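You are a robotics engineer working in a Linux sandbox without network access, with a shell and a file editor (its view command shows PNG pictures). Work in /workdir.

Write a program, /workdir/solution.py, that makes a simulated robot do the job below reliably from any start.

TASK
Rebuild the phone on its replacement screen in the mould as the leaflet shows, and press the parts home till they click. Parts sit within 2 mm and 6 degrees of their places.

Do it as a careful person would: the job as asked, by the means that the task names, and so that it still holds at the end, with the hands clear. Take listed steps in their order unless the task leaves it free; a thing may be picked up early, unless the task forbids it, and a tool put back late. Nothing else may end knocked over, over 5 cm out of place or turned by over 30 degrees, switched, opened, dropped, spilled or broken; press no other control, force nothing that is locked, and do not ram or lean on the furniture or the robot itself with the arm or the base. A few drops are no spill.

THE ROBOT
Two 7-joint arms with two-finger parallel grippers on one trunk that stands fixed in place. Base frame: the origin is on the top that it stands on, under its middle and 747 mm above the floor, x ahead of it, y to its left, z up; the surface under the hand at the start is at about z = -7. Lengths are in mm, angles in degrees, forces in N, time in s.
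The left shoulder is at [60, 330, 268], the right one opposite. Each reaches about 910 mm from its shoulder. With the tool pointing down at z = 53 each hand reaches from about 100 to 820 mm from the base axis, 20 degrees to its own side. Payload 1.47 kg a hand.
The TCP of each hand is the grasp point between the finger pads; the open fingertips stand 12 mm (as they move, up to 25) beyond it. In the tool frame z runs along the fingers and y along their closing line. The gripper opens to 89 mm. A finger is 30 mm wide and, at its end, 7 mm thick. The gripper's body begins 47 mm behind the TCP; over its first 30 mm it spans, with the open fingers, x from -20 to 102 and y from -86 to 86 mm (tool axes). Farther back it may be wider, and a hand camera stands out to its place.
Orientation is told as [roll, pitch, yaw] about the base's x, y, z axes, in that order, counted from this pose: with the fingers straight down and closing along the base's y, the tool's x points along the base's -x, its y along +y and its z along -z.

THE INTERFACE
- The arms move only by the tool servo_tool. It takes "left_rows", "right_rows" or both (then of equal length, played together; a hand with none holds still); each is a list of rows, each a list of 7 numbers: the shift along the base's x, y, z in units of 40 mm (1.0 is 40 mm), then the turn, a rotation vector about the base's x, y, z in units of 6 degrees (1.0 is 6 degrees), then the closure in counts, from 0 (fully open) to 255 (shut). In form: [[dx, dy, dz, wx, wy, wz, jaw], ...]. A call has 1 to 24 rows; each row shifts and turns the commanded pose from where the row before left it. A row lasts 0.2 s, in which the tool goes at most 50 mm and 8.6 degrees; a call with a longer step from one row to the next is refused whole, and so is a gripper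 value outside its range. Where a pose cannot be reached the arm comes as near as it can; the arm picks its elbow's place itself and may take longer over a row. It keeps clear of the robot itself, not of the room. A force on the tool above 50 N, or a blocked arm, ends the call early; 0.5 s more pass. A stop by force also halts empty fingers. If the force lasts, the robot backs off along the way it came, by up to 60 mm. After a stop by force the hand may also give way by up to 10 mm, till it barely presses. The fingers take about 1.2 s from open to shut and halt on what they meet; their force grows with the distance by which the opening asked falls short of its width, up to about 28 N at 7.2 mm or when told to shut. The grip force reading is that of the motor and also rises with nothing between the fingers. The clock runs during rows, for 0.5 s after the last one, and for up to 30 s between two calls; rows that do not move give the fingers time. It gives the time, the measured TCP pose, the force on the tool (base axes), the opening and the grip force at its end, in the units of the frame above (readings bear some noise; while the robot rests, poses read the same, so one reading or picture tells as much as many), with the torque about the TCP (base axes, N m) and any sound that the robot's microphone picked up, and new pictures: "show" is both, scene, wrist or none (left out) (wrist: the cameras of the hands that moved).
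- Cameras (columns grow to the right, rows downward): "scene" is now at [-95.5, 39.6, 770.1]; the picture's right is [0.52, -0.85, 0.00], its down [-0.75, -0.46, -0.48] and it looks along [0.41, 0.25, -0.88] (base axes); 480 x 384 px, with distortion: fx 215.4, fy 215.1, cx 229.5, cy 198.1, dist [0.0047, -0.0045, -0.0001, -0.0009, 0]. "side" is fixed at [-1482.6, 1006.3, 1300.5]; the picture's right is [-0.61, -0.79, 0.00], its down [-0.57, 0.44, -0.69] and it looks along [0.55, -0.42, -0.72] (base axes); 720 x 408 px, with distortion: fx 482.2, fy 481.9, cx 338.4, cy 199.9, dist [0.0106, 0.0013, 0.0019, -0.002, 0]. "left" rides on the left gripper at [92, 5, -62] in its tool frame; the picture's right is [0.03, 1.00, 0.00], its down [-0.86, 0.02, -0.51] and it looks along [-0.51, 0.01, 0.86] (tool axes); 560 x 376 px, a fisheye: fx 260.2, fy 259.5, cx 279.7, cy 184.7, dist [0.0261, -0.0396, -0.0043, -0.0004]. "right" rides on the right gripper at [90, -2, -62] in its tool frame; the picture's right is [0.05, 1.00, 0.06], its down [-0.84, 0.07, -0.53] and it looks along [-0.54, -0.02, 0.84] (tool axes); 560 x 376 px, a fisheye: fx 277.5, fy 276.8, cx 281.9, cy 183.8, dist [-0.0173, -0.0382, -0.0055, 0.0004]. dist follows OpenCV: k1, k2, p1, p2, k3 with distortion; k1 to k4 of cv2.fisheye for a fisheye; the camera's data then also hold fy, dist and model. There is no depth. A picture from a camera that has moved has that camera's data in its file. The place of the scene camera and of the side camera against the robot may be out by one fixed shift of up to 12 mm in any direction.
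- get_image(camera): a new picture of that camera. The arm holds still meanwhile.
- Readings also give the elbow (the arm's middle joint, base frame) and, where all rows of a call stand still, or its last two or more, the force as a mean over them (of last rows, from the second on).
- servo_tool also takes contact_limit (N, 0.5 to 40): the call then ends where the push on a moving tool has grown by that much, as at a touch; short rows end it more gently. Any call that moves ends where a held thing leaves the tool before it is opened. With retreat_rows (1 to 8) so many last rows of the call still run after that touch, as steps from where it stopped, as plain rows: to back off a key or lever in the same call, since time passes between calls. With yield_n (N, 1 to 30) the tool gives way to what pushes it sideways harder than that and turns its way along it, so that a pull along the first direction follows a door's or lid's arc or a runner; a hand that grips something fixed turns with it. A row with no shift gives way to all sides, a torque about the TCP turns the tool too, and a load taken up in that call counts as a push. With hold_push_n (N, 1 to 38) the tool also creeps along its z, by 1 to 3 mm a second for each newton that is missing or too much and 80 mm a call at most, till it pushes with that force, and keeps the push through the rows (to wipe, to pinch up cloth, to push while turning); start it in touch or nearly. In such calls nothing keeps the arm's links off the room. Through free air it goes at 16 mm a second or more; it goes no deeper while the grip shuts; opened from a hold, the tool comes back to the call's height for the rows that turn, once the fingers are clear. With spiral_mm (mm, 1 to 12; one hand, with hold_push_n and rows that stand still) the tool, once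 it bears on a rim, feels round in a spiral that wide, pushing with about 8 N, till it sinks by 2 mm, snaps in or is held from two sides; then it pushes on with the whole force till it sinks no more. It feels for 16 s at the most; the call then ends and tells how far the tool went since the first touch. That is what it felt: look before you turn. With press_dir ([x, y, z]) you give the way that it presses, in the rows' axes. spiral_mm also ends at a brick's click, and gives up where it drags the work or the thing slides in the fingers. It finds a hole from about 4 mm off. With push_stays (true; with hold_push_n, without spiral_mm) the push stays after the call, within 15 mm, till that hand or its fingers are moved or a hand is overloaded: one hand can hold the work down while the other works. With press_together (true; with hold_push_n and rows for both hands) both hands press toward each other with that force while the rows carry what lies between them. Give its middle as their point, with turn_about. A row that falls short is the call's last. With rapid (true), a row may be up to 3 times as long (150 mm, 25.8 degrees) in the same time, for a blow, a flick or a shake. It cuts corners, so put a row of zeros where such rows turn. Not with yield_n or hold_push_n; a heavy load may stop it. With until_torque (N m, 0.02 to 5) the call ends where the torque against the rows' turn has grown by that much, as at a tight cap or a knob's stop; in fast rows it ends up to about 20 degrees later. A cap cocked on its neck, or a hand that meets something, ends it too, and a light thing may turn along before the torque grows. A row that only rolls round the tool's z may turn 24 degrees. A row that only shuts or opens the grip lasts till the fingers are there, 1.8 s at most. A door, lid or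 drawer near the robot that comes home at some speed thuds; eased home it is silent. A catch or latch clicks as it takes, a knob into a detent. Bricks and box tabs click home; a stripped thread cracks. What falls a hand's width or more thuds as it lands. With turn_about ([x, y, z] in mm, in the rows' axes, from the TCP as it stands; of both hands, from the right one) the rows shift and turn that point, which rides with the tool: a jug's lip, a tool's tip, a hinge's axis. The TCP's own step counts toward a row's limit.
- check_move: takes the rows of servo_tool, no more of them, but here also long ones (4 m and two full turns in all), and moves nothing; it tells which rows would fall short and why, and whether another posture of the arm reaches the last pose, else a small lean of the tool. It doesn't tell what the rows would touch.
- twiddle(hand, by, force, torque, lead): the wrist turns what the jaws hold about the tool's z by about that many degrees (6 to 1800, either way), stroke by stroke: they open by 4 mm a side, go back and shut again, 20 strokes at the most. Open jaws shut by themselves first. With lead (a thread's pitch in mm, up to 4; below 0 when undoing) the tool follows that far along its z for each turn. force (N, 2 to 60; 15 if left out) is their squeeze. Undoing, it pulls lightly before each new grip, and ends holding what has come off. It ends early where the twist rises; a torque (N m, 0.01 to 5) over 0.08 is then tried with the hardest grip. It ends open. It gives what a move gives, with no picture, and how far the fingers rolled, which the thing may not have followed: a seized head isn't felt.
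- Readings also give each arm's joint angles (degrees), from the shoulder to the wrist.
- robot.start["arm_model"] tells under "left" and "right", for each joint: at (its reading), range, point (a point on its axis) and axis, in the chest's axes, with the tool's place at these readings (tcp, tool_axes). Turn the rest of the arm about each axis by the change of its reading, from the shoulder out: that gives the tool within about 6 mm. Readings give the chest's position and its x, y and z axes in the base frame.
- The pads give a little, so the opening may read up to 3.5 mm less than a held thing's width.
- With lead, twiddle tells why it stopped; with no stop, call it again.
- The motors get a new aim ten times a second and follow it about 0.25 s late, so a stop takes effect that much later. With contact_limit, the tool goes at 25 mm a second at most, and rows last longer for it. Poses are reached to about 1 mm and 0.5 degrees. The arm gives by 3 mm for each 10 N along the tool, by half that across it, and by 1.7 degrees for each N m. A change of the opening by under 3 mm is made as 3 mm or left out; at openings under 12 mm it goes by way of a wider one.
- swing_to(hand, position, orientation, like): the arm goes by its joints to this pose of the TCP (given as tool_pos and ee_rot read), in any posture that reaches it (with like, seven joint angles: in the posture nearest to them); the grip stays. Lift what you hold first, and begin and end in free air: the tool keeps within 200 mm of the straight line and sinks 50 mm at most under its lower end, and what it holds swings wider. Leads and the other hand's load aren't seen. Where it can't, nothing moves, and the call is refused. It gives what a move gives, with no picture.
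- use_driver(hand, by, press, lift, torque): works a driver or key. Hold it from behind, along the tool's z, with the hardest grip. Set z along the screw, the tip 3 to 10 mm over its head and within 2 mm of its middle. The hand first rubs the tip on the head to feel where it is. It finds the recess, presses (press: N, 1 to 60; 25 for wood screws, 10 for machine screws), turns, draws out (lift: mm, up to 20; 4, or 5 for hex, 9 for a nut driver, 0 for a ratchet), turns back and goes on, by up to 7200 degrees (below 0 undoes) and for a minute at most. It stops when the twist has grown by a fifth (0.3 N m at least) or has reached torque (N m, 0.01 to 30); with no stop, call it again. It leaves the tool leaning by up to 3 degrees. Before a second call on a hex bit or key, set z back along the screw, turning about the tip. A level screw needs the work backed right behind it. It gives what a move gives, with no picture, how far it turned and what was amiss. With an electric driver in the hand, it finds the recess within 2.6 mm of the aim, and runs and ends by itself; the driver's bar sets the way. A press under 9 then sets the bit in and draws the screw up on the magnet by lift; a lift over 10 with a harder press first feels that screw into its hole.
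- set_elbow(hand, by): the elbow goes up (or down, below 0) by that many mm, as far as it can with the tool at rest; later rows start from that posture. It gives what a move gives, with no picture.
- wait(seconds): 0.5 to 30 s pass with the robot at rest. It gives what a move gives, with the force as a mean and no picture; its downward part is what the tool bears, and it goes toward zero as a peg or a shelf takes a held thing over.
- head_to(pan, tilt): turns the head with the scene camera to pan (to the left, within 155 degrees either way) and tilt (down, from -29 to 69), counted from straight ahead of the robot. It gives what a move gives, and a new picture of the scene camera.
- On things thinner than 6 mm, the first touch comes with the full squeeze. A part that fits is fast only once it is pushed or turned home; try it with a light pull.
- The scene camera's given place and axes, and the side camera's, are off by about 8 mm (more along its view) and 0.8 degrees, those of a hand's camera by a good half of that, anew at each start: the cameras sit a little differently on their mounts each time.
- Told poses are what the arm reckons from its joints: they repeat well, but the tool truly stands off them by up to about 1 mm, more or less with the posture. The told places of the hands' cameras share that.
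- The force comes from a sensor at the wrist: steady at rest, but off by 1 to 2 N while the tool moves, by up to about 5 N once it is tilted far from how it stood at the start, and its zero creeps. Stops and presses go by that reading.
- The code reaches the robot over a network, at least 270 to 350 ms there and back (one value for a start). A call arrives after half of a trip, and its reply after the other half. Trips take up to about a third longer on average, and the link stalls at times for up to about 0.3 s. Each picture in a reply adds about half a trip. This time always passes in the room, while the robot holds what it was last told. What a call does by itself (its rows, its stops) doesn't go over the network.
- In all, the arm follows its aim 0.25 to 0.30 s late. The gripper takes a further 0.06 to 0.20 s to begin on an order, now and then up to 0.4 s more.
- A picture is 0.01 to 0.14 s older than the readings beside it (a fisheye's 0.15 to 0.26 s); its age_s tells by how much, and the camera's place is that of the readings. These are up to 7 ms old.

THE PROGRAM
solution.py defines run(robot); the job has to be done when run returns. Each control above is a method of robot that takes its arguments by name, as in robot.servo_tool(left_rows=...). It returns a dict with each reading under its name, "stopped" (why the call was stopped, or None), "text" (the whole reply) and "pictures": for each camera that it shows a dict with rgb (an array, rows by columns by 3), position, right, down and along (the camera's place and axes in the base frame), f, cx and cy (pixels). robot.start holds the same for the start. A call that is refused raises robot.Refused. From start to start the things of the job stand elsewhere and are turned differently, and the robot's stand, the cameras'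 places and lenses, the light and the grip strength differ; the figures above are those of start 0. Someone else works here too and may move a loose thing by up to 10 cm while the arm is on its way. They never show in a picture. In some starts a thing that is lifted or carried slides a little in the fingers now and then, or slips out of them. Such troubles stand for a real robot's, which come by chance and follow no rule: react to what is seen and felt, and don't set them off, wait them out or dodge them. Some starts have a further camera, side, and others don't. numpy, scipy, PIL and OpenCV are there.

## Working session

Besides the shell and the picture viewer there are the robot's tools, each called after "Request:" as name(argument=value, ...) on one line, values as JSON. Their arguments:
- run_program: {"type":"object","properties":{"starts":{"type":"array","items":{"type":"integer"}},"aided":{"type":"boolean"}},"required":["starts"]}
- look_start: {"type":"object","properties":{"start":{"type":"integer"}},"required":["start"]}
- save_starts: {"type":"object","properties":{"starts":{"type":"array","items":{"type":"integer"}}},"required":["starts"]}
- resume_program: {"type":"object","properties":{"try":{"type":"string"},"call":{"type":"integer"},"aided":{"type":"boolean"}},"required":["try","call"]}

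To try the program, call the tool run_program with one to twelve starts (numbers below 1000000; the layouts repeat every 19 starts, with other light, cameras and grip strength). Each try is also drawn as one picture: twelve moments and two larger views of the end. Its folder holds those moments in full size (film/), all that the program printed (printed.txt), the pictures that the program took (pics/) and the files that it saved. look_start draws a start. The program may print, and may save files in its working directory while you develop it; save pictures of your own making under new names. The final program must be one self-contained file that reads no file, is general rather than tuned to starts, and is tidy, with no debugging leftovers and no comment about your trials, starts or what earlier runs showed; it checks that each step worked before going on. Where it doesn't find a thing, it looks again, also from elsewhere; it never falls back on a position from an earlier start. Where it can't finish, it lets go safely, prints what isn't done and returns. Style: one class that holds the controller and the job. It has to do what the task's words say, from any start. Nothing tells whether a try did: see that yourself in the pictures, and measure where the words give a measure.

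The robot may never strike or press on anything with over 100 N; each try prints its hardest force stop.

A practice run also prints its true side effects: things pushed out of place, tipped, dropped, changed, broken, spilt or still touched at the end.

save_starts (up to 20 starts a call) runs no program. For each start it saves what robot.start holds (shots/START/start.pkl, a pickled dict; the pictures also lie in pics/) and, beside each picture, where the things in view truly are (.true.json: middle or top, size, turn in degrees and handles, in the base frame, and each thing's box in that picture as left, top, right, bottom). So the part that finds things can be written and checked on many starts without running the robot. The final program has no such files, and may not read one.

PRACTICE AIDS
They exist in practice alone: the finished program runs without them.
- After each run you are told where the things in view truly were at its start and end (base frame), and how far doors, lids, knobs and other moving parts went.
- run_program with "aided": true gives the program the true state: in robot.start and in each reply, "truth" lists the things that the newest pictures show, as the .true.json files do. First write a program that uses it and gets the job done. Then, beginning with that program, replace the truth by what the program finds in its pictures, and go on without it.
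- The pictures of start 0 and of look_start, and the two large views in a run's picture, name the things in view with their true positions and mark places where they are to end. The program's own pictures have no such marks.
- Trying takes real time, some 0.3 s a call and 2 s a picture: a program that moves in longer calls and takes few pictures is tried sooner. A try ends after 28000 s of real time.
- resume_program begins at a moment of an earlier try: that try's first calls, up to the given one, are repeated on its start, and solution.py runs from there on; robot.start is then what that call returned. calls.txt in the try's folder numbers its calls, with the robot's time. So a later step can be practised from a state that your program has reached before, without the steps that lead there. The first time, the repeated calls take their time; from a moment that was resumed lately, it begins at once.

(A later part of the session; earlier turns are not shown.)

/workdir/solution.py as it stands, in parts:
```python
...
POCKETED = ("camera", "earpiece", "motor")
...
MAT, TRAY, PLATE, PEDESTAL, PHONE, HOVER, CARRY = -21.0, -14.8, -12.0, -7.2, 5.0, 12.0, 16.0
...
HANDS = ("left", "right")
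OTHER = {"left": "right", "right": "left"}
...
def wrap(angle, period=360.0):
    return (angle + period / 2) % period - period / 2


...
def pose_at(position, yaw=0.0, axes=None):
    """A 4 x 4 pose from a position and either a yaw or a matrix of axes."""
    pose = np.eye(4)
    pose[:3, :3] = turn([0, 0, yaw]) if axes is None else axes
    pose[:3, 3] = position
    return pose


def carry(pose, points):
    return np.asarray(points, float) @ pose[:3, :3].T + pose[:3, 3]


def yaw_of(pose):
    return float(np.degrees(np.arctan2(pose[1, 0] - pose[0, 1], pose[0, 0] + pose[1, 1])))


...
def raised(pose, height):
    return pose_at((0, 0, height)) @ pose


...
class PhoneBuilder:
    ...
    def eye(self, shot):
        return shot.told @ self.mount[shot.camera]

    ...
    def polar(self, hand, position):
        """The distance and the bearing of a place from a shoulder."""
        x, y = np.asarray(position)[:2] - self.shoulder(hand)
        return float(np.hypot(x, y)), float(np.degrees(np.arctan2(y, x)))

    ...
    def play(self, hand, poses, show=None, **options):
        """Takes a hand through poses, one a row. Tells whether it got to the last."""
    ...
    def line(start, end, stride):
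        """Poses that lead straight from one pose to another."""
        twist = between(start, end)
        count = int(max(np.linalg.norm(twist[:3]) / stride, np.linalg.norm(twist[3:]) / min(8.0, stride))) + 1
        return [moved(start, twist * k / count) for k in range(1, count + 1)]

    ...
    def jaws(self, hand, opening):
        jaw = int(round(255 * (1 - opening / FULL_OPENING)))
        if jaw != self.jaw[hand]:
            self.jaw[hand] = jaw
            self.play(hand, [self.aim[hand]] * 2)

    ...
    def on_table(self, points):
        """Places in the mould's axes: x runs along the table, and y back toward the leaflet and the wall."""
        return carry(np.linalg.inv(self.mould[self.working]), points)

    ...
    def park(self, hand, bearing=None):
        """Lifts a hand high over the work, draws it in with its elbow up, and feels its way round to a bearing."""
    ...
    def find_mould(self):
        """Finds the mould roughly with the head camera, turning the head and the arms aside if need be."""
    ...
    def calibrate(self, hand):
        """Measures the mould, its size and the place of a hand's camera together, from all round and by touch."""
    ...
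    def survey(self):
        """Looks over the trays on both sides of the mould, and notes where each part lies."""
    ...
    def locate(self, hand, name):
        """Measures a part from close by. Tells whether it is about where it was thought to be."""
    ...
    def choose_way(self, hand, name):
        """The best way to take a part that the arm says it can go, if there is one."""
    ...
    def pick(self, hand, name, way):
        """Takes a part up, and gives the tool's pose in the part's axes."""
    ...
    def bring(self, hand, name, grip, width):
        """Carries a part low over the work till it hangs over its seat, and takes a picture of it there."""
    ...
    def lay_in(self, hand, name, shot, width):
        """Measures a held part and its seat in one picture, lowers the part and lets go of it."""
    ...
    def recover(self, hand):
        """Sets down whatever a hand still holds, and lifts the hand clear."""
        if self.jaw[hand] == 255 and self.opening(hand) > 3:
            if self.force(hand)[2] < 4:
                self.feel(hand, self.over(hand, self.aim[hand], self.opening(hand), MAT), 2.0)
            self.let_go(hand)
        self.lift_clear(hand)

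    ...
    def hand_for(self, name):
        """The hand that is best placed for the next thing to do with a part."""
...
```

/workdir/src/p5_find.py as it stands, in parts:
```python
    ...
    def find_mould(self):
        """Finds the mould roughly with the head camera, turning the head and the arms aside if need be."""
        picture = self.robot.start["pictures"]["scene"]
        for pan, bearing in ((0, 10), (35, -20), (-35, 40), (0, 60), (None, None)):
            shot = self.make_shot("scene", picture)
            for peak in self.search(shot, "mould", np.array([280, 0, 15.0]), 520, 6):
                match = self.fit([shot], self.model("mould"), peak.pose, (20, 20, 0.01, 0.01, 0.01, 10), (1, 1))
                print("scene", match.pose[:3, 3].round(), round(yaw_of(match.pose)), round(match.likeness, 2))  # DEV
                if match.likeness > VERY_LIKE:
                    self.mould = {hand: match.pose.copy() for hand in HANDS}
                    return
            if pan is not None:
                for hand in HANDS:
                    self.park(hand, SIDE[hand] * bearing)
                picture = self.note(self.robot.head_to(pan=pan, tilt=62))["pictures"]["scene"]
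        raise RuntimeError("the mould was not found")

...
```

```bash
cd /workdir && cat lab.py; echo ------; cat e_drop.py; echo -----; ls e*.py; cat lg.sh; cat drops.py; ls runs | tail -20
```

```text
# lab.py RUN exp.py : builds solution.py that restores the calibration of RUN and runs experiment(B)
import sys,pickle,glob,base64,re,numpy as np
from dev import NAMES,S
d=glob.glob(f'/workdir/runs/{sys.argv[1]}*')[0]; R=pickle.load(open(d+'/records.pkl','rb'))
st={k:{r['hand']:np.array(r[k]).tolist() for r in R[:2]} for k in ('mount','mould','gain','scale')}
T={t['name']:t for r in R[:6] for t in r['truth']}; pad=R[0]['mould'][2,3]
st['places']={k:S.pose_at([*T[n]['centre'][:2],pad-7.2],T[n]['yaw']).tolist() for k,n in NAMES.items() if n in T}
src=''.join(open(f).read() for f in sorted(glob.glob('/workdir/src/p*.py')))
src=src.replace('    PhoneBuilder(robot).build()',f'''    B = PhoneBuilder(robot); st = {st!r}
    B.mount.update({{h: np.array(v) for h, v in st["mount"].items()}}); B.mould = {{h: np.array(v) for h, v in st["mould"].items()}}
    B.gain.update({{h: np.float32(v) for h, v in st["gain"].items()}}); B.scales = st["scale"]
    B.places = {{h: np.array(v) for h, v in st["places"].items()}}; B.stands = dict(B.places)
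    B.shoulder = lambda h: np.array({ {h:S.PhoneBuilder.shoulder(__import__('dev').fake(9),h).tolist() for h in S.HANDS}!r}[h])
    for h in HANDS: B.jaw[h] = int(round(255 * (1 - min(B.opening(h), FULL_OPENING) / FULL_OPENING)))
    experiment(B)
''')
src+=f'\nNAMES={NAMES!r}\n'+'''
def true(B, h, name, fresh=True):
    r = B.robot.get_image(camera=h) if fresh else B.reading
    t = [t for t in r.get("truth") or [] if t["name"] == NAMES[name]]
    return t[0] if t else None
def tell(B, h, name):
    t = true(B, h, name)
    return t and (B.on_table(t["centre"])[:2].round().tolist(), (np.array(t["foot_top_z"]) - B.mould[h][2, 3]).round().tolist(), t["yaw"], t["tilt"])
'''+open(sys.argv[2]).read()
open('/workdir/solution.py','w').write(src); compile(src,'s','exec')
clock=R[5]['clock']
for l in open(d+'/calls.txt'):
    if str(clock) in l: print(l[:100])
------


class PhoneBuilder(PhoneBuilder):
    cut = False
    dropped = ()

    def bring(self, hand, name, grip, width):
        self.cut = name not in self.dropped and int(self.reading["clock"] * 10) % 3 > 0
        self.dropped += (name,)
        return super().bring(hand, name, grip, width)

    def play(self, hand, poses, show=None, **options):
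        if self.cut:
            self.cut = False
            rng = np.random.default_rng(int(self.reading["clock"] * 10))
            far = [k for k, p in enumerate(poses) if apart(p[:3, 3], poses[0][:3, 3]) > 1 and apart(p[:3, 3], poses[-1][:3, 3]) > 1]
            k = int(rng.integers(far[0], far[-1] + 3))
            rows = self.rows_to(hand, poses[:k + 3])
            for row in rows[k - 1:]:
                row[6] = int(255 * (1 - (self.opening(hand) + 10) / FULL_OPENING))
            if len(rows) > 24:
                self.note(self.robot.servo_tool(**{hand + "_rows": rows[:-24]}))
            self.note(self.robot.servo_tool(**{hand + "_rows": rows[-24:]}))
            self.aim[hand] = self.tool(hand)
            self.jaw[hand] = rows[-1][6]
            print("FORCED DROP", k, len(poses))
            return False
        return super().play(hand, poses, show, **options)
-----
e.py
e1.py
e2.py
e3.py
e4.py
e5.py
e6.py
e7.py
e8.py
e9.py
e_collect.py
e_drop.py
ed.py
#!/bin/bash
# lg.sh RUN [from-part] [to-part]   env W=width, N=max lines per part
f=$(ls -d /workdir/runs/$1)/log.txt
sed -E 's/ +\| [0-9.]+ (stopped: )?touch.*//; s/ +\| [0-9.]+ / |/; s/  +/ /g; s/\[ /[/g; s/ \]/]/g; s/off guess //; s/(^| |\[|-)0\./\1./g; s/locate [a-z ]*(l|r)(eft|ight)/L \1/; s/stopped in row [0-9]+ \([a-z]+ hand\): //; s/; the commanded.*//; s/ \(the readings.*//; s/Trying again/TA/; s/ phone \[[^]]*\]//; s/, /,/g; s/last look/ll/' $f | grep -v '^\s*$' | awk -v a="== $2" -v b="== $3" -v n=${N:-1000} 'BEGIN{p=(a=="== ")} /^==/{k=0} b!="== "&&index($0,b)==1{if(p)exit} a!="== "&&index($0,a)==1{p=1} p&&k++<n' | cut -c1-${W:-150}
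# drops.py RUNPREFIX : true landing pose after each pick that did not reach the mould
from rec import *
for d in sorted(sum((glob.glob('runs/'+a+'*') for a in sys.argv[1:]),[])):
    if not os.path.exists(d+'/records.pkl'): continue
    R=pickle.load(open(d+'/records.pkl','rb')); done=set()
    for i,r in enumerate(R[:-1]):
        if r['tag']=='pre' and R[i+1]['tag']!='held' and r['name'] not in done and r['truth']:
            n=r['name']; t0=[t for t in r['truth'] if t['name']==NAMES[n]]
            later=[(j,t) for j in range(i+1,len(R)) for t in R[j]['truth'] if t['name']==NAMES[n]]
            if not later: print(d[5:],i,n,'never seen again'); done.add(n); continue
            j,t=later[0]
            if t0 and S.apart(t0[0]['centre'],t['centre'])<1.5: continue
            done.add(n); print(d[5:],j,n,t['centre'],'on table',S.carry(np.linalg.inv(r['mould']),t['centre'])[:2].round(),'z',(np.array(t['foot_top_z'])-r['mould'][2,3]).round(),'tilt',t['tilt'])
030_start13
030_start3
030_start6
030_start8
031_start13
032_start13
033_start9
034_start13
035_start2
036_start0
036_start13
036_start18
036_start2
036_start3
036_start9
038_start21
038_start28
038_start32
038_start37
039_start21
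```

```bash
cd /workdir && cat e.py; cat runs/039_start21/log.txt | cut -c1-200 | head -80
```

```text
def experiment(B):
    h = "right"; M = B.mould[h]; pad = M[2, 3]
    B.make_room(h, [M[:3, 3], B.places["shield"][:3, 3]])
    B.jaws(h, 0)
    yaw = B.polar(h, M[:3, 3])[1] + 180 + 60
    for pitch in (0, 3, 6, 10, 15, 25, 35, -6, -15, 0):
        P = pose_at(M[:3, 3], yaw) @ pose_at((0, 0, 0), axes=turn([0, pitch, 0])) @ pose_at((-15 * np.sign(pitch), 0, B.tip_length(0)))
        B.travel(h, raised(P, 12)); o = []
        for k in range(2):
            B.feel(h, raised(P, -6), 0.7); o.append(round(B.fingertips(B.tool(h), 0)[:, 2].min() - pad, 2))
            B.play(h, [raised(P, 5)] * 3)
        print("pitch", pitch, o)
    spot = carry(M, (0, 110, MAT))
    for name in ("socket board", "shield", "main board"):
        B.locate(h, name); way = B.choose_way(h, name); grip = B.pick(h, name, way)
        put = pose_at(spot, yaw_of(B.places[name])) @ grip
        B.play(h, B.route(h, raised(put, 8), pad + 45, stride=25)); B.feel(h, raised(put, -2)); B.let_go(h)
        B.places[name] = put @ np.linalg.inv(grip)
        for rank, pitch in ((1, 20), (0, 20), (1, 10), (0, 10), (1, 6)):
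            t = true(B, h, name)
            if t and apart(t["centre"], B.places.get(name, np.eye(4))[:3, 3]) > 8:
                B.places[name] = pose_at([*t["centre"][:2], t["foot_top_z"][0]], t["yaw"])
            if not B.locate(h, name): continue
            gyaw, x, y, width, _ = GRIPS[name][rank]; width *= B.scale
            x, y = {"main board": (-6.3, 9 * rank), "shield": (0, 0)}.get(name, (x, y))
            takes = [B.places[name] @ pose_at((x, y, 0), gyaw + flip) @ pose_at((0, 0, 0), axes=turn([0, pitch, 0])) @ pose_at((-15, 0, B.tip_length(width))) for flip in (0, 180)]
            take = min(takes, key=lambda p: B.strain(h, p))
            B.jaws(h, width + 5); B.travel(h, raised(take, 10))
            B.feel(h, raised(take, -5)); z0 = B.tool(h)[2, 3] - take[2, 3]
            B.play(h, [B.pushed(h, B.tool(h), 1.0)] * 2)
            B.jaws(h, width - 3); B.play(h, [B.aim[h]] * 2)
            o = (B.opening(h), round(B.tool(h)[2, 3] - take[2, 3], 2), B.force(h), B.reading[h + "_finger_force"])
            B.play(h, B.line(B.aim[h], raised(take, 12), 5) + [raised(take, 12)] * 2)
            o += (B.opening(h), tell(B, h, name))
            B.jaws(h, 0); B.play(h, [B.aim[h]] * 3)
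            print("PINCH", name, rank, pitch, round(width, 1), round(z0, 2), *o, "shut", B.opening(h))
            if B.opening(h) > 3: B.feel(h, raised(take, 0))
            B.let_go(h)
        if B.locate(h, name):
            P = pose_at(carry(B.places[name], (0, 0, 1.5)), yaw) @ pose_at((0, 0, 0), axes=turn([0, 20, 0])) @ pose_at((-15, 0, B.tip_length(0)))
            B.jaws(h, 0); B.travel(h, raised(P, 10)); a = tell(B, h, name)
            B.feel(h, raised(P, -5)); S0 = B.tool(h); E = pose_at(turn([0, 0, yaw]) @ (0, 15, 0)) @ S0
            B.play(h, [S0] * 3 + B.line(S0, E, 1.5) + [E] * 2, hold_push_n=5.0); f = B.force(h)
            B.aim[h] = raised(B.tool(h), -2); B.lift_clear(h); B.aim[h] = B.tool(h); B.jaws(h, 60)
            print("DRAG", name, a, tell(B, h, name), f)
pitch 0 [0.2, 0.2]
pitch 3 [0.12, 0.3]
pitch 6 [-0.05, 0.1]
pitch 10 [0.34, 0.14]
pitch 15 [0.34, 0.24]
pitch 25 [0.16, 0.26]
pitch 35 [0.17, 0.37]
pitch -6 [0.13, 0.18]
pitch -15 [0.12, 0.12]
pitch 0 [0.06, 0.23]
 locate socket board right [0.89, 0.24] off guess [-0.9  0.3  0.5  0.  -0.  -0.4] z -6.43
  way right (0, 180, 0, 0, 0, 0, 5.6, 0) 3.5 risk 0.0 r 447 322
  last look 0.74 1.0 [-0.01 -0.15  0.13] grip False [-0.47  0.44  0.06] 34.6 34.6 [ 1.3 -1.9  0.8]
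 locate socket board right [0.9, 0.2] off guess [ 0.7  0.3 -0.7  0.  -0.  -0.1] z -21.66
PINCH socket board 1 20 17.1 0.81 16.4 0.71 [ 0.4 -0.4  3.7] 15.9 16.4 ([-0.0, 109.0], [-10.0, -8.0], 18.0, 0) shut 16.4
 locate socket board right [0.89, 0.19] off guess [-0.1  0.1 -0.3  0.  -0.  -0.1] z -21.97
PINCH socket board 0 20 34.6 0.76 33.6 1.36 [-0.8 -2.7 12.2] 16.8 33.6 ([-0.0, 110.0], [-11.0, -9.0], 19.0, 0) shut 33.6
 locate socket board right [0.89, 0.19] off guess [-0.   0.5 -0.   0.  -0.   0.2] z -22.0
PINCH socket board 1 10 17.1 1.2 16.4 1.0 [-0.1 -0.1  3.6] 15.9 16.4 ([-0.0, 109.0], [-11.0, -9.0], 18.0, 0) shut 16.4
 locate socket board right [0.89, 0.18] off guess [-0.   0.7  0.4  0.  -0.  -0.2] z -21.69
PINCH socket board 0 10 34.6 0.37 33.6 1.17 [ 0.6 -0.8  5.6] 16.3 33.6 ([-2.0, 110.0], [-10.0, -8.0], 19.0, 0) shut 33.6
 locate socket board right [0.89, 0.2] off guess [ 1.   0.3 -0.1  0.  -0.   0.2] z -21.77
     | 546.4 stopped in row 2 (right hand): the force on the tool passed its limit at 50 N (the readings are from after the stop); the commanded pose is now the measured one
PINCH socket board 1 6 17.1 1.01 16.4 1.11 [0.9 0.  0.4] 15.0 16.4 ([-2.0, 110.0], [-11.0, -8.0], 18.0, 0) shut 16.4
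 locate socket board right [0.88, 0.18] off guess [ 0.2  0.2  0.   0.   0.  -0. ] z -21.78
DRAG socket board ([-2.0, 110.0], [-21.0, -19.0], 18.0, 0) ([-6.0, 124.0], [-21.0, -19.0], 18.0, 0) [-0.4 -0.8  4. ]
 locate shield right [0.91, 0.31] off guess [-0.   0.1  1.2 -0.  -0.   0.2] z -5.71
  way right (0, 180, 0, 0, 0, 0, 0.0, 0) 1.7 risk 0.0 r 554 273
  last look 0.93 1.0 [ 0.13 -0.1  -0.07] grip False [-0.18 -0.54  0.46] 50.1 50.0 [0.8 0.3 0.4]
 locate shield right [0.94, 0.25] off guess [ 0.4  0.1  1.2 -1.5 -7.  -0.3] z -19.81
PINCH shield 1 20 18.1 0.92 17.8 0.42 [ 1.4 -0.8  3.4] 17.9 17.8 ([-1.0, 109.0], [-10.0, -5.0], 33.0, 6) shut 17.8
 locate shield right [0.93, 0.24, 0.95] off guess [-0.8  0.9 -0.7 -1.5 -7.   0.6] z -20.38
PINCH shield 0 20 50.1 -0.15 50.0 0.25 [0.2 1.  5.1] 17.4 50.0 ([-0.0, 109.0], [-10.0, -5.0], 34.0, 5) shut 50.0
     | 730.5 right hand out of reach, approached as far as the arm can: row 20 (row 20: joint 6, 7 at its end (1 is at the shoulder); short by 2.0 mm and 6.0 degrees)
 locate shield right [0.95, 0.25, 0.95] off guess [ 0.3 -0.4  0.3 -1.5 -7.  -0.1] z -20.02
PINCH shield 1 10 18.1 1.23 17.8 0.73 [ 0.1 -0.1  3.3] 18.4 17.8 ([-0.0, 108.0], [-10.0, -5.0], 34.0, 6) shut 17.8
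     | 767.2 right hand out of reach, approached as far as the arm can: row 2 (row 2: joint 5, 6 at its end (1 is at the shoulder); short by 17.0 mm and 0.0 degrees)
 locate shield right [0.92, 0.23, 0.94] off guess [-0.1  1.1 -0.  -1.5 -6.9  0.4] z -20.11
PINCH shield 0 10 50.1 -0.76 50.0 0.24 [0.6 0.  5.3] 18.3 50.0 ([-2.0, 109.0], [-9.0, -5.0], 34.0, 5) shut 50.0
 locate shield right [0.94, 0.25, 0.94] off guess [ 0.7  0.4  0.1 -1.5 -6.9 -0. ] z -20.07
     | 844.2 stopped in row 3 (right hand): the held thing left the tool; the commanded pose is now the measured one
PINCH shield 1 6 18.1 1.13 17.5 0.73 [-0.7 -0.3  4.1] 16.7 11.2 ([-5.0, 111.0], [-21.0, -17.0], 37.0, 5) shut 0.0
 locate shield right [0.93, 0.23, 0.94] off guess [ 3.1  1.4 -0.1 -1.8 -6.9  3.6] z -20.14
DRAG shield ([-5.0, 111.0], [-21.0, -17.0], 37.0, 5) ([-8.0, 124.0], [-21.0, -17.0], 38.0, 5) [-2.1  0.2  6.2]
 locate main board right [0.86, 0.25] off guess [ 0.3 -0.   0.5 -0.  -0.   0.1] z -6.25
  way right (0, 180, 0, 0, 0, 0, 5.6, 0) 3.7 risk 0.0 r 502 271
  last look 0.76 1.0 [-0.26 -0.03 -0.07] grip False [-0.43  0.1  -0.7 ] 50.7 51.1 [0.4 0.4 0.5]
 locate main board right [0.83, 0.26] off guess [ 0.2 -0.3  0.8 -0.2 -7.3 -0.3] z -20.16
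PINCH main board 1 20 18.5 2.18 17.1 1.78 [-0.6 -2.1  5. ] 16.1 17.1 ([-0.0, 109.0], [-11.0, -6.0], 36.0, 6) shut 17.1
 locate main board right [0.78, 0.27, 0.79] off guess [ 0.5  0.6  0.  -0.2 -7.3  0.1] z -20.13
PINCH main board 0 20 50.7 -0.44 51.1 0.06 [-1.   0.3  6.8] 17.5 51.1 ([-1.0, 110.0], [-9.0, -4.0], 37.0, 6) shut 51.1
     | 1015.6 right hand out of reach, approached as far as the arm can: row 2 (row 2: joint 5, 6 at its end (1 is at the shoulder); short by 17.0 mm and 0.0 degrees)
 locate main board right [0.83, 0.23, 0.83] off guess [ 0.2 -0.6 -0.  -0.2 -7.3  0.3] z -20.16
PINCH main board 1 10 18.5 2.22 16.8 1.62 [-2.4 -0.3  4.8] 17.3 16.8 ([-1.0, 110.0], [-11.0, -6.0], 37.0, 6) shut 16.8
 locate main board right [0.78, 0.26, 0.78] off guess [ 0.7  0.5  0.4 -0.2 -7.3  0. ] z -19.84
PINCH main board 0 10 50.7 -1.27 51.1 -0.27 [-1.3 -1.1 11.3] 17.7 51.1 ([-1.0, 110.0], [-9.0, -3.0], 37.0, 6) shut 51.1
 locate main board right [0.82, 0.24, 0.82] off guess [ 0.2  0.4 -0.5 -0.2 -7.3  0.1] z -20.31
     | 1129.7 stopped in row 1 (right hand): the held thing left the tool; the commanded pose is now the measured one
PINCH main board 1 6 18.5 2.31 15.7 2.01 [0.4 0.1 0.3] 0.2 15.7 ([-3.0, 113.0], [-21.0, -16.0], 39.0, 5) shut 0.0
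 locate main board right [0.8, 0.28, 0.82] off guess [ 3.3 -0.2 -0.2 -0.4 -7.3  2.8] z -20.52
DRAG main board ([-3.0, 113.0], [-21.0, -16.0], 39.0, 5) ([-7.0, 126.0], [-21.0, -16.0], 41.0, 5) [-2.1  0.1  6. ]
```

```bash
cd /workdir && cat > e_lab.py <<'EOF'


NAMES = __NAMES__


def true(B, h, name, fresh=True):
    r = B.robot.get_image(camera=h) if fresh else B.reading
    t = [t for t in r.get("truth") or [] if t["name"] == NAMES[name]]
    return t[0] if t else None


def short(B, h, t):
    return t and (B.on_table(t["centre"])[:2].round().tolist(), (np.array(t["foot_top_z"]) - B.mould[h][2, 3]).round().tolist(), t["yaw"], t["tilt"])


class PhoneBuilder(PhoneBuilder):
    goal = None

    def seat(self, hand, name):
        return super().seat(hand, name) if self.goal is None else self.mould[hand] @ self.goal

    def setup(self):
        for hand in HANDS:
            self.park(hand)
        self.find_mould()
        for hand in sorted(HANDS, key=lambda hand: abs(self.polar(hand, self.mould[hand][:3, 3])[0] - 450)):
            self.calibrate(hand)
            if np.allclose(self.mount[OTHER[hand]], np.eye(4)):
                self.mould[OTHER[hand]], self.scales[OTHER[hand]] = self.mould[hand].copy(), self.scale
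        self.survey()

    def reseed(self, h, name):
        self.jaws(h, 60)
        self.play(h, self.line(self.aim[h], raised(self.aim[h], 40), 20))
        t = true(self, h, name)
        if t:
            self.places[name] = pose_at([*t["centre"][:2], t["foot_top_z"][0]], t["yaw"] or 0)
        return t

    def tumbles(self, rng):
        options = [("plate", 10, 2.2), ("plate", 10, 1.2), ("plate", 20, 1.2), ("plate", 20, 2.2), ("plate", 30, 1.6), ("post", 1, 1.5), ("post", 6, 2.0)]
        k = int(rng.integers(7))
        for name in POCKETED:
            for _ in range(6):
                try:
                    kind, height, d = options[k % 7]
                    side = -1 if min(self.polar(arm, carry(self.mould["left"], (0, -52, 0)))[0] for arm in HANDS) > 220 else 1
                    self.goal = pose_at((0, side * (49.8 * self.scale + d), PLATE + height), 90) if kind == "plate" else pose_at((45, side * (36.4 * self.scale + d), 7.3 + height), 90)
                    h = self.hand_for(name)
                    if not self.locate(h, name):
                        self.reseed(h, name); continue
                    t0 = true(self, h, name, False)
                    way = self.choose_way(h, name)
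                    grip = self.pick(h, name, way)
                    self.lay_in(h, name, self.bring(h, name, grip, way.width), way.width)
                    k += 1
                    print("TUMBLE", name, kind, height, d, "closing", round(wrap(yaw_of(self.aim[h]) - yaw_of(self.mould[h]), 180)), t0["tilt"], "->", short(self, h, self.reseed(h, name)))
                except Exception as e:
                    print("EXC", repr(e)); self.recover(self.working)
                    if not self.reseed(self.working, name): break
            self.goal = pose_at((rng.uniform(-60, 60), 130, MAT))
            try:
                h = self.hand_for(name); self.locate(h, name); way = self.choose_way(h, name)
                self.lay_in(h, name, self.bring(h, name, self.pick(h, name, way), way.width), way.width)
            except Exception as e:
                print("EXC", repr(e)); self.recover(self.working)

    def pinches(self, rng):
        for name in ("socket board", "shield", "main board", "screen"):
            self.goal = pose_at((0, 100, MAT), 0)
            for k in range(4):
                try:
                    h = self.hand_for(name)
                    if not self.locate(h, name):
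                        self.reseed(h, name); continue
                    if k == 3:
                        self.goal = None
                    self.tried = [(name, 0, q) for q in range(6)] * 5 * (k == 1) + [(name, 1, q) for q in range(6)] * 5 * (k == 2)
                    way = self.choose_way(h, name)
                    grip = self.pick(h, name, way)
                    self.lay_in(h, name, self.bring(h, name, grip, way.width), way.width)
                    print("PINCHED", name, k, way.note)
                except Exception as e:
                    print("EXC", repr(e)); self.recover(self.working)
                    if not self.reseed(self.working, name): break

    def build(self):
        self.setup()
        rng = np.random.default_rng(int(self.reading["clock"] * 10))
        self.tumbles(rng)
        self.pinches(rng)
        print("END", self.reading["clock"])
EOF
cat > mk.sh <<'EOF'
#!/bin/bash
cd /workdir; cat src/p*.py > solution.py
for f in "$@"; do python3 -c "
import sys; from dev import NAMES
print(open('$f').read().replace('__NAMES__', repr(NAMES)))" >> solution.py; done
python3 -m py_compile solution.py && echo built
EOF
chmod +x mk.sh; ./mk.sh e_lab.py
```

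```text
built
```

Request:
run_program(starts=[21,28,0,22], aided=true)

```text
start 21: the program ran to its end; ended at 1861 s after 683 calls; force stops 0; side effects: none; picture: runs/040_start21/film.png
truly, at the start (base frame, mm): replacement screen middle [301.0, -339.0, 12.0], turned -173.0 degrees; small earpiece middle [330.0, 107.0, 13.0], turned 45.0 degrees; coin motor middle [325.0, 224.0, 13.0], turned 41.0 degrees; middle frame middle [308.0, -434.0, 12.0], turned -173.0 degrees; green main board middle [247.0, 149.0, 12.0], turned 36.0 degrees; square camera middle [380.0, 153.0, 14.0], turned -117.0 degrees; blue socket board middle [280.0, 60.0, 12.0], turned 19.0 degrees; black loudspeaker middle [229.0, 6.0, 13.0], turned 71.0 degrees; flat battery middle [170.0, 77.0, 14.0], turned 47.0 degrees; steel shield middle [284.0, 188.0, 12.0], turned 33.0 degrees; blue rear cover middle [317.0, -525.0, 9.0], turned -176.0 degrees; battery carton middle [583.0, 223.0, 90.0], turned -98.0 degrees; battery carton middle [584.0, 232.0, 52.0], turned -104.0 degrees; battery carton middle [583.0, 223.0, 15.0], turned -97.0 degrees; leaflet middle [599.0, -155.0, 123.0], turned -90.0 degrees; component rest middle [271.0, 113.0, 4.0], turned 45.0 degrees
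truly, at the end (base frame, mm): replacement screen middle [277.0, -144.0, 21.0], turned -89.0 degrees; small earpiece middle [222.0, -144.0, -3.0], turned 177.0 degrees; coin motor middle [233.0, -190.0, 7.0], turned 47.0 degrees; middle frame middle [308.0, -434.0, 12.0], turned -173.0 degrees; green main board middle [276.0, -183.0, 20.0], turned -89.0 degrees; square camera middle [409.0, -79.0, -2.0], turned -179.0 degrees; blue socket board middle [376.0, -137.0, -3.0], turned -89.0 degrees; black loudspeaker middle [229.0, 6.0, 13.0], turned 71.0 degrees; flat battery middle [170.0, 77.0, 14.0], turned 47.0 degrees; steel shield middle [277.0, -178.0, 18.0], turned -89.0 degrees; blue rear cover middle [317.0, -525.0, 9.0], turned -176.0 degrees; component rest middle [271.0, 113.0, 4.0], turned 45.0 degrees; shell rest middle [307.0, -429.0, 3.0], turned 95.0 degrees; leaflet middle [599.0, -155.0, 123.0], turned -90.0 degrees
END 1860.9

start 28: the program ran to its end; ended at 1945 s after 701 calls; force stops 0; side effects: none; picture: runs/040_start28/film.png
truly, at the start (base frame, mm): replacement screen middle [357.0, 187.0, 11.0], turned 38.0 degrees; small earpiece middle [220.0, -326.0, 12.0], turned -82.0 degrees; coin motor middle [217.0, -382.0, 12.0], turned -84.0 degrees; middle frame middle [310.0, 268.0, 12.0], turned -134.0 degrees; green main board middle [313.0, -304.0, 11.0], turned -95.0 degrees; square camera middle [304.0, -399.0, 13.0], turned -93.0 degrees; blue socket board middle [222.0, -269.0, 11.0], turned 85.0 degrees; black loudspeaker middle [228.0, -203.0, 12.0], turned -89.0 degrees; flat battery middle [319.0, -217.0, 12.0], turned 86.0 degrees; steel shield middle [309.0, -351.0, 11.0], turned -94.0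 degrees; blue rear cover middle [248.0, 343.0, 9.0], turned 34.0 degrees; leaflet middle [544.0, -41.0, 128.0], turned -90.0 degrees; component rest middle [266.0, -295.0, 3.0], turned -93.0 degrees; shell rest middle [305.0, 267.0, 3.0], turned -55.0 degrees
truly, at the end (base frame, mm): replacement screen middle [289.0, -5.0, 20.0], turned -88.0 degrees; coin motor middle [223.0, -7.0, 1.0], turned -88.0 degrees; middle frame middle [310.0, 268.0, 12.0], turned -134.0 degrees; green main board middle [289.0, -44.0, 19.0], turned -87.0 degrees; blue socket board middle [384.0, 6.0, -3.0], turned -88.0 degrees; black loudspeaker middle [228.0, -202.0, 12.0], turned -89.0 degrees; flat battery middle [319.0, -216.0, 12.0], turned 86.0 degrees; steel shield middle [290.0, -38.0, 17.0], turned -88.0 degrees; blue rear cover middle [248.0, 343.0, 9.0], turned 34.0 degrees; leaflet middle [544.0, -41.0, 128.0], turned -90.0 degrees; shell rest middle [305.0, 267.0, 3.0], turned -55.0 degrees; component rest middle [266.0, -295.0, 3.0], turned -93.0 degrees
END 1945.3

start 0: the program ran to its end; ended at 1517 s after 515 calls; force stops 0; side effects: none; picture: runs/040_start0/film.png
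truly, at the start (base frame, mm): replacement screen middle [263.0, 535.0, 10.0], turned 166.0 degrees; small earpiece middle [193.0, -14.0, 10.0], turned 91.0 degrees; coin motor middle [295.0, -57.0, 10.0], turned 88.0 degrees; middle frame middle [248.0, 445.0, 10.0], turned 145.0 degrees; green main board middle [267.0, 38.0, 10.0], turned -52.0 degrees; square camera middle [214.0, -66.0, 11.0], turned -93.0 degrees; blue socket board middle [174.0, 45.0, 10.0], turned 126.0 degrees; black loudspeaker middle [159.0, 108.0, 10.0], turned 101.0 degrees; flat battery middle [241.0, 114.0, 11.0], turned -73.0 degrees; steel shield middle [283.0, -13.0, 9.0], turned -84.0 degrees; blue rear cover middle [280.0, 618.0, 7.0], turned -17.0 degrees; shell rest middle [262.0, 531.0, 1.0], turned -102.0 degrees; leaflet middle [536.0, 251.0, 117.0], turned -73.0 degrees; component rest middle [225.0, 29.0, 1.0], turned -73.0 degrees; battery carton middle [594.0, 679.0, 88.0], turned -103.0 degrees; battery carton middle [596.0, 688.0, 50.0], turned -109.0 degrees
truly, at the end (base frame, mm): replacement screen middle [294.0, 284.0, 16.0], turned -91.0 degrees; small earpiece middle [415.0, 253.0, -6.0], turned -90.0 degrees; coin motor middle [408.0, 235.0, -6.0], turned -87.0 degrees; middle frame middle [248.0, 445.0, 10.0], turned 145.0 degrees; green main board middle [393.0, 282.0, -3.0], turned -91.0 degrees; blue socket board middle [397.0, 282.0, -6.0], turned -88.0 degrees; black loudspeaker middle [159.0, 108.0, 10.0], turned 101.0 degrees; flat battery middle [241.0, 114.0, 11.0], turned -73.0 degrees; steel shield middle [295.0, 250.0, 15.0], turned -91.0 degrees; blue rear cover middle [280.0, 618.0, 7.0], turned -17.0 degrees; leaflet middle [544.0, 250.0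, 117.0], turned -74.0 degrees; component rest middle [225.0, 30.0, 1.0], turned -73.0 degrees; shell rest middle [262.0, 531.0, 1.0], turned -102.0 degrees
END 1517.0

start 22: the program ran to its end; ended at 1650 s after 602 calls; force stops 0; side effects: none; picture: runs/040_start22/film.png
truly, at the start (base frame, mm): replacement screen middle [144.0, -64.0, 12.0], turned 135.0 degrees; small earpiece middle [428.0, 350.0, 13.0], turned -137.0 degrees; coin motor middle [439.0, 237.0, 13.0], turned 48.0 degrees; middle frame middle [81.0, -135.0, 13.0], turned 140.0 degrees; green main board middle [503.0, 304.0, 13.0], turned -148.0 degrees; square camera middle [388.0, 313.0, 14.0], turned 47.0 degrees; blue socket board middle [517.0, 433.0, 13.0], turned 41.0 degrees; black loudspeaker middle [471.0, 389.0, 13.0], turned 65.0 degrees; flat battery middle [571.0, 358.0, 14.0], turned 21.0 degrees; steel shield middle [470.0, 269.0, 13.0], turned -161.0 degrees; blue rear cover middle [213.0, 10.0, 10.0], turned 140.0 degrees; leaflet middle [582.0, 71.0, 122.0], turned -137.0 degrees; shell rest middle [147.0, -60.0, 4.0], turned -133.0 degrees; component rest middle [483.0, 340.0, 4.0], turned -137.0 degrees
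truly, at the end (base frame, mm): replacement screen middle [295.0, 175.0, 23.0], turned -130.0 degrees; small earpiece middle [231.0, 166.0, 9.0], turned 139.0 degrees; middle frame middle [81.0, -135.0, 13.0], turned 140.0 degrees; green main board middle [269.0, 143.0, 22.0], turned -130.0 degrees; square camera middle [242.0, 207.0, 0.0], turned -7.0 degrees; blue socket board middle [375.0, 115.0, -2.0], turned -130.0 degrees; black loudspeaker middle [471.0, 389.0, 13.0], turned 65.0 degrees; flat battery middle [571.0, 358.0, 14.0], turned 21.0 degrees; steel shield middle [273.0, 149.0, 20.0], turned -130.0 degrees; blue rear cover middle [213.0, 10.0, 10.0], turned 140.0 degrees; shell rest middle [147.0, -60.0, 4.0], turned -133.0 degrees; component rest middle [483.0, 340.0, 4.0], turned -137.0 degrees; leaflet middle [582.0, 71.0, 122.0], turned -137.0 degrees
END 1649.5
```

```bash
cd /workdir; for s in 21 28 0 22; do echo "-- $s"; grep -aE "TUMBLE|EXC|PINCHED" runs/040_start$s/log.txt | sed -E 's/.*(TUMBLE|EXC|PINCHED)/\1/; s/\.0\b//g; s/RuntimeError//' | cut -c1-110; done
```

```text
-- 21
TUMBLE camera plate 30 1.6 closing -90 0 -> ([11, -84], [-21, -16], -127, 0)
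TUMBLE camera post 1 1.5 closing -90 0 -> ([35, -69], [-20, -15], 0, 180)
TUMBLE camera post 6 2 closing -90 180 -> None
EXC TypeError("'NoneType' object is not subscriptable")
EXC ('the fingers missed the camera')
TUMBLE earpiece plate 10 1.2 closing 0 0 -> ([0, -54], [-21, -18], 175, 180)
EXC ('something is in the way of the earpiece')
EXC ('something is in the way of the earpiece')
EXC ('the earpiece is no longer seen where it was')
EXC ('something is in the way of the earpiece')
EXC ('something is in the way of the earpiece')
EXC ('something is in the way of the earpiece')
TUMBLE motor plate 20 1.2 closing 0 0 -> ([0, -71], [-21, -18], 142, 180)
TUMBLE motor plate 20 2.2 closing 0 180 -> ([2, -77], [-21, -18], 178, 0)
TUMBLE motor plate 30 1.6 closing 90 0 -> ([-2, -74], [-21, -18], 134, 180)
TUMBLE motor post 1 1.5 closing 90 180 -> None
EXC KeyError('motor')
PINCHED socket board 0 (0, 180, 0, 0, 0, 0, 0, 0)
EXC ('the fingers missed the socket board')
EXC ('the fingers missed the socket board')
EXC ('the fingers missed the socket board')
PINCHED shield 0 (0, 180, 0, 0, 0, 0, 0, 0)
PINCHED shield 1 (1, 0, 0, 0, 0, 0, 0, 0)
PINCHED shield 2 (0, 180, 0, 0, 0, 0, 0, 0)
PINCHED shield 3 (1, 0, 0, 0, 0, 0, 0, 0)
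PINCHED main board 0 (0, 180, 0, 0, 0, 0, 0, 0)
PINCHED main board 1 (1, 0, 0, 0, 0, 0, 0, 0)
PINCHED main board 2 (0, 180, 0, 0, 0, 0, 0, 0)
PINCHED main board 3 (1, 0, 0, 0, 0, 0, 0, 0)
PINCHED screen 0 (0, 0, 0, 0, 0, 0, 0, 0)
PINCHED screen 1 (2, 180, 0, 0, 0, 0, 0, 0)
PINCHED screen 2 (2, 180, 0, 0, 0, 0, 0, 0)
PINCHED screen 3 (0, 180, 0, 0, 0, 0, 0, 0)
-- 28
TUMBLE camera plate 10 1.2 closing -90 0 -> ([16, -87], [-21, -16], 96, 180)
TUMBLE camera plate 20 1.2 closing -90 180 -> ([9, -75], [-20, -15], -145, 180)
TUMBLE camera plate 20 2.2 closing 90 180 -> ([17, -62], [-20, -15], 77, 180)
TUMBLE camera plate 30 1.6 closing 90 180 -> ([4, -86], [-21, -16], -81, 0)
TUMBLE camera post 1 1.5 closing -90 0 -> ([41, -49], [-12, -7], -133, 180)
EXC ('the fingers missed the camera')
EXC KeyError('camera')
TUMBLE earpiece post 6 2 closing 0 0 -> ([37, -60], [-21, -18], -37, 180)
EXC ('something is in the way of the earpiece')
EXC ('something is in the way of the earpiece')
EXC ('something is in the way of the earpiece')
EXC ('something is in the way of the earpiece')
EXC ('something is in the way of the earpiece')
EXC ('something is in the way of the earpiece')
TUMBLE motor plate 10 2.2 closing 0 0 -> ([-0, -67], [-21, -18], 5, 0)
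EXC ('the fingers missed the motor')
TUMBLE motor plate 10 1.2 closing 90 0 -> ([-0, -72], [-21, -18], -171, 180)
TUMBLE motor plate 20 1.2 closing 0 180 -> ([-0, -66], [-21, -12], -88, 90)
EXC KeyError('motor')
PINCHED socket board 0 (0, 0, 0, 0, 3, 9, 0, 9)
EXC ('the fingers missed the socket board')
EXC ('the fingers missed the socket board')
EXC ('the fingers missed the socket board')
PINCHED shield 0 (0, 0, 0, 0, 0, 0, 0, 0)
PINCHED shield 1 (1, 0, 0, 0, 0, 0, 0, 0)
PINCHED shield 2 (0, 0, 0, 0, 0, 0, 0, 0)
PINCHED shield 3 (1, 0, 0, 0, 0, 0, 0, 0)
PINCHED main board 0 (0, 0, 0, 0, 0, 0, 0, 0)
EXC ('the fingers missed the main board')
PINCHED main board 2 (0, 0, 0, 0, 0, 0, 0, 0)
PINCHED main board 3 (1, 0, 0, 0, 0, 0, 0, 0)
PINCHED screen 0 (0, 180, 0, 0, 0, 0, 0, 0)
PINCHED screen 1 (1, 0, 0, 0, 0, 0, 0, 0)
PINCHED screen 2 (2, 0, 0, 0, 0, 0, 0, 0)
PINCHED screen 3 (0, 0, 0, 0, 0, 0, 0, 0)
-- 0
TUMBLE camera post 6 2 closing -90 0 -> ([-23, 108], [-21, -16], -168, 180)
TUMBLE camera plate 10 2.2 closing 0 180 -> ([-0, 78], [-21, -16], 0, 180)
TUMBLE camera plate 10 1.2 closing 0 180 -> ([-6, 71], [-21, -11], 55, 90)
EXC KeyError('camera')
TUMBLE earpiece plate 20 1.2 closing 0 0 -> ([9, 75], [-21, -18], 113, 0)
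TUMBLE earpiece plate 20 2.2 closing -90 0 -> ([1, 75], [-21, -18], -113, 180)
EXC ('something is in the way of the earpiece')
TUMBLE earpiece plate 30 1.6 closing 90 180 -> ([-3, 92], [-20, -17], -5, 180)
TUMBLE earpiece post 1 1.5 closing -90 180 -> ([44, 47], [-11, -8], -179, 0)
EXC ('the earpiece is no longer seen where it was')
TUMBLE motor post 6 2 closing 0 0 -> None
EXC KeyError('motor')
EXC KeyError('motor')
PINCHED socket board 0 (0, 0, 0, 0, 0, 0, 0, 0)
EXC ('something is in the way of the socket board')
PINCHED shield 0 (0, 180, 0, 0, 0, 0, 0, 0)
PINCHED shield 1 (1, 180, 10, 0, 3, 0, 0, 3)
PINCHED shield 2 (0, 0, 0, 0, 0, 0, 0, 0)
PINCHED shield 3 (0, 0, 0, 0, 0, 0, 0, 0)
PINCHED main board 0 (0, 180, 0, 0, 0, 0, 0, 0)
EXC ('something is in the way of the main board')
PINCHED screen 0 (0, 0, 0, 0, 0, 0, 0, 0)
PINCHED screen 1 (2, 0, 0, 0, -3, 0, 0, 3)
PINCHED screen 2 (2, 0, 0, 0, 3, 0, 0, 3)
PINCHED screen 3 (2, 180, 0, 0, 3, 0, 0, 3)
-- 22
TUMBLE camera plate 20 1.2 closing 90 0 -> None
EXC TypeError("'NoneType' object is not subscriptable")
TUMBLE camera plate 30 1.6 closing 0 0 -> ([-14, -73], [-22, -17], 159, 0)
TUMBLE camera post 1 1.5 closing 90 0 -> ([-6, -73], [-22, -17], 7, 0)
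EXC ('the camera did not get to the mould')
EXC ('something is in the way of the camera')
EXC ('something is in the way of the camera')
EXC ('the earpiece did not get to the mould')
EXC ('something is in the way of the earpiece')
EXC ('something is in the way of the earpiece')
EXC ('something is in the way of the earpiece')
EXC ('something is in the way of the earpiece')
TUMBLE earpiece post 6 2 closing 0 0 -> ([48, -42], [-12, -9], 139, 0)
EXC ('the earpiece is no longer seen where it was')
TUMBLE motor plate 10 2.2 closing 0 0 -> ([-12, -67], [-22, -19], -145, 0)
TUMBLE motor plate 10 1.2 closing 0 0 -> ([-4, -71], [-22, -19], 110, 0)
EXC ('the motor did not get to the mould')
EXC KeyError('motor')
PINCHED socket board 0 (0, 180, 0, 0, 0, 0, 0, 0)
EXC ('the fingers missed the socket board')
PINCHED shield 0 (0, 0, 0, 0, -3, 0, 0, 3)
PINCHED shield 1 (1, 180, 0, 0, 0, 0, 0, 0)
PINCHED shield 2 (0, 0, 0, 0, 0, 0, 0, 0)
PINCHED shield 3 (0, 0, 0, 0, 0, 0, 0, 0)
PINCHED main board 0 (0, 0, 0, 0, 0, 0, 0, 0)
PINCHED main board 1 (1, 180, 0, 0, 0, 0, 0, 0)
PINCHED main board 2 (0, 0, 0, 0, 0, 0, 0, 0)
PINCHED main board 3 (1, 180, 0, 0, 0, 0, 0, 0)
PINCHED screen 0 (0, 0, 0, 0, 0, 0, 0, 0)
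PINCHED screen 1 (2, 0, 0, 0, 0, 0, 0, 0)
PINCHED screen 2 (2, 0, 0, 0, 0, 0, 0, 0)
PINCHED screen 3 (2, 0, 0, 0, 0, 0, 0, 0)
```

```bash
cd /workdir; W=170 ./lg.sh 040_start21 | sed -n '14,52p'
```

```text
TUMBLE camera post 1 1.5 closing -90 0 -> ([35.0,-69.0],[-20.0,-15.0],.0,180)
 L r [.86u,.54u,.81,.52] [.1 .2 1.2 . -. .7] z -19.32
 way right (0,180,0,0,0,0,.0,0) .0 risk .0 r 210 227
 ll .7 1.0 [.04 .1 .01] grip True [-.26 -.47 -.91] 10.4 10.8 [-.2 .3 3.5] lifted 10.8 [.1 -.1 -.1]
 held .43 .76 [1.39 -. -.04 -. -. -.01] put 0 False [-.23 .08 -.27] fall .0
TUMBLE camera post 6 2.0 closing -90 180 -> None
 L r UP [-.28u,-.28u,-.22,-.15,.38u,.74u,.24u,.27u,.48,.56] [-41.9 -15.9 -34.6 -. -. 8.9] z -20.38
 L l UP [.8u,.48u,.63,.37,.8u,.8u,.61,.63] [-.3 -.7 -1. -. -. 2.8] z -21.86
 way left (0,0,0,0,0,0,.0,0) .0 risk .0 r 553 502
 ll .89 1.0 [-.03 .16 .01] grip True [.4 .78 1.47] 10.5 10.5 [.3 .2 2.9] lifted 10.5 [-.1 . -.2]
 held .48 .77 [-.28 .01 -.01 -. . -.01] put 1 False [-.12 .05 -.16] fall .0
EXC TypeError("'NoneType' object is not subscriptable")
 L l [.85u,.44u,.92,.66] [-.3 -.5 -.4 -. . -.1] z -21.41
 way left (0,0,0,0,0,0,.0,0) .0 risk .0 r 502 502
 ll .92 1.0 [-.11 -.05 -.03] grip True [-.73 -.18 5.02] 10.5 .0 [. 1.3 7.] |the held thing left the tool
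lifted .0 [.2 .2 -.4]
EXC RuntimeError('the fingers missed the camera')
 L l [.86u,.4u,.93,.64] [-.6 .3 -.3 -. -. .1] z -21.33
 way left (0,180,0,90,0,0,.0,0) .0 risk .0 r 501 538
 ll .89 1.0 [.02 .14 -.01] grip True [.07 -.35 .93] 10.5 10.8 [.1 1. 3.1] lifted 10.8 [-.1 -.1 .1]
 held .76 .8 [.75 . -.03 .02 -4.47 .01] put 0 True [-.24 -.08 .05] fall .0
 L l [.24u,.09u,.93,.33] [-.7 -1.3 1. -. -. -4.] z -6.25
 way left (0,0,0,0,0,0,.0,0) .3 risk .0 r 354 507
 ll .95 1.0 [-.17 .28 .02] grip False [.21 -.21 -.11] 7.0 6.6 [.2 -.4 .4] lifted 6.6 [.2 .2 -.4]
 held .74 .49 [-.11 .5 .01 -. -. -.03] put 0 False [.04 .05 .52] fall .0
TUMBLE earpiece plate 10 1.2 closing 0 0 -> ([.0,-54.0],[-21.0,-18.0],175.0,180)
 L l UP [.71u,.07u,.09,-.48,.74u,.35u,.36u,.54u,.11,.11,-.26] [.6 .2 -.4 -. -. -177.5] z -21.21
 way left (0,0,0,0,0,0,.0,0) 16.3 risk 16.3 r 505 506
 ll .77 1.0 [.17 -.08 -.01] EXC RuntimeError('something is in the way of the earpiece')
 L l UP [.71u,-.17u,.13,-.64,.74u,.33u,.38u,.4u,.15,.15,-.22] [.5 .1 .1 -. -. -178.] z -20.85
 way left (1,0,0,0,0,0,.0,0) 16.5 risk 16.5 r 502 502
 ll .84 1.0 [-.35 .1 -.04] EXC RuntimeError('something is in the way of the earpiece')
 L l UP [.71u,.06u,.11,-.53,.73u,.32u,.37u,.5u,.13,.13] [.5 .3 -.3 -. -. -177.8] z -21.24
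 way left (1,0,0,180,0,0,.0,0) 18.0 risk 16.5 r 502 502
 ll .27 1.0 [-.34 -.09 -.02] EXC RuntimeError('the earpiece is no longer seen where it was')
 L l UP [.68u,-.02u,.08,-.57,.41u,.47u,.7u,.31u,.1,-.25,.1] [.5 .3 .1 -. -. -178.1] z -20.9
 way left (0,0,-10,0,0,0,.0,0) 18.4 risk 16.3 r 511 512
 ll .81 1.0 [-.02 -.14 -.01] EXC RuntimeError('something is in the way of the earpiece')
 L l UP [.7u,-.04u,.06,-.67,.73u,.35u,.4u,.54u,.09,.09] [.5 .1 -.1 -. -. -177.9] z -21.06
```

```bash
cd /workdir && cat rv.py; cat rec.py; cat u30.py
```

```text
# rv.py RUN  -> list records ; rv.py RUN half zoom ncol idx[:shot]... -> crops round the estimated pose
from rec import *
R=records(sys.argv[1])
if len(sys.argv)<4:
    for i,r in enumerate(R):
        if len(sys.argv)==3 and r['name']!=sys.argv[2]: continue
        t=[t for t in r['truth'] or [] if t['name']==NAMES.get(r['name'])]
        print(i,r['tag'],r['name'],r['hand'][0],pp(r['pose']).round(1) if 'pose' in r else '',round(r.get('likeness',0),2),(t[0]['centre'],t[0]['foot_top_z'][0],t[0]['yaw'],t[0]['tilt']) if t else '')
    sys.exit()
half,z,nc=int(sys.argv[2]),float(sys.argv[3]),int(sys.argv[4]); ims=[]
for a in sys.argv[5:]:
    i,k=(list(map(int,a.split(':')))+[0])[:2]; r=R[i]; B,shots=restore(r); s=shots[k]; P=r['pose']
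    c=B.project(s,P[:3,3]).round().astype(int); im=np.pad(gam(s.rgb),((half,half),(half,half),(0,0)))[c[1]:c[1]+2*half,c[0]:c[0]+2*half]
    im=cv2.resize(im,None,fx=z,fy=z,interpolation=cv2.INTER_CUBIC).copy()
    if os.environ.get('O'):
        sl=B.model(r['name']).slabs[0].corners; q=(B.project(s,S.carry(P,sl[:len(sl)//2]*B.scale))-c+half+.5)*z
        cv2.polylines(im,[q.round().astype(np.int32)],True,(255,0,0),1)
    ims.append(label(im,f"{a} {r['tag']}"))
save('a',grid(ims,nc))
from dev import *
_G=pickle.load(open('/workdir/gains.pkl','rb'))
def records(run):
    d=sorted(glob.glob(f'/workdir/runs/{run}*'))[0]; R=pickle.load(open(d+'/records.pkl','rb'))
    idx={}
    for f in sorted(glob.glob(d+'/pics/*.json')):
        if 'true' not in f: idx.setdefault(tuple(np.round(json.load(open(f))['position'],1)),[]).append(f[:-5]+'.png')
    keys=list(idx); K=np.array(keys)
    for r in R:
        r['dir']=d; r.setdefault('gain',_G.get((run,r['hand']),np.ones(3)))
        for s in r['shots']:
            dd=np.linalg.norm(K-np.array(s['lens']['position']),axis=1); s['files']=[f for k in np.flatnonzero(dd<0.3) for f in idx[keys[k]]]
    return R
_B=fake(9)
def restore(r):
    B=_B; h=r['hand']; B.mount[h]=r['mount'].copy(); B.scales={k:r['scale'] for k in S.HANDS}; B.mould={k:r['mould'].copy() for k in S.HANDS}; B.phone=r['phone'].copy(); B.seated=list(r['seated']); B.working=h; B.upturned={n:bool(r.get("upturned")) and n==r["name"] for n in S.ORDER}; B.gain[h]=np.float32(r['gain'])
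    shots=[]
    for s in r['shots']:
        for f in s['files']:
            rgb=cv2.imread(f)[...,::-1]
            if int(rgb.sum())==s['total']: break
        else: raise KeyError('picture missing')
        shots.append(B.make_shot(h,dict(s['lens'],rgb=rgb.copy()),s['tool'],s['opening']))
    return B,shots
# replays locate on recorded close views
from rec import *
for a in sys.argv[1:]:
    run,i,n=a.split('#'); R=records(run); r=R[int(i)]; B,shots=restore(r); t=[t for t in r['truth'] if t['name']==NAMES[n]][0]
    if n in B.seated: B.seated.remove(n)
    B.make_room=B.record=lambda *a,**k:None; B.two_views=lambda *a:shots
    B.places={n:S.pose_at([t['centre'][0]+1,t['centre'][1]-1,t['foot_top_z'][0]],t['yaw'])}
    t0=time.time(); B.locate(r['hand'],n); print('      tilt',t['tilt'],round(time.time()-t0,1))
```

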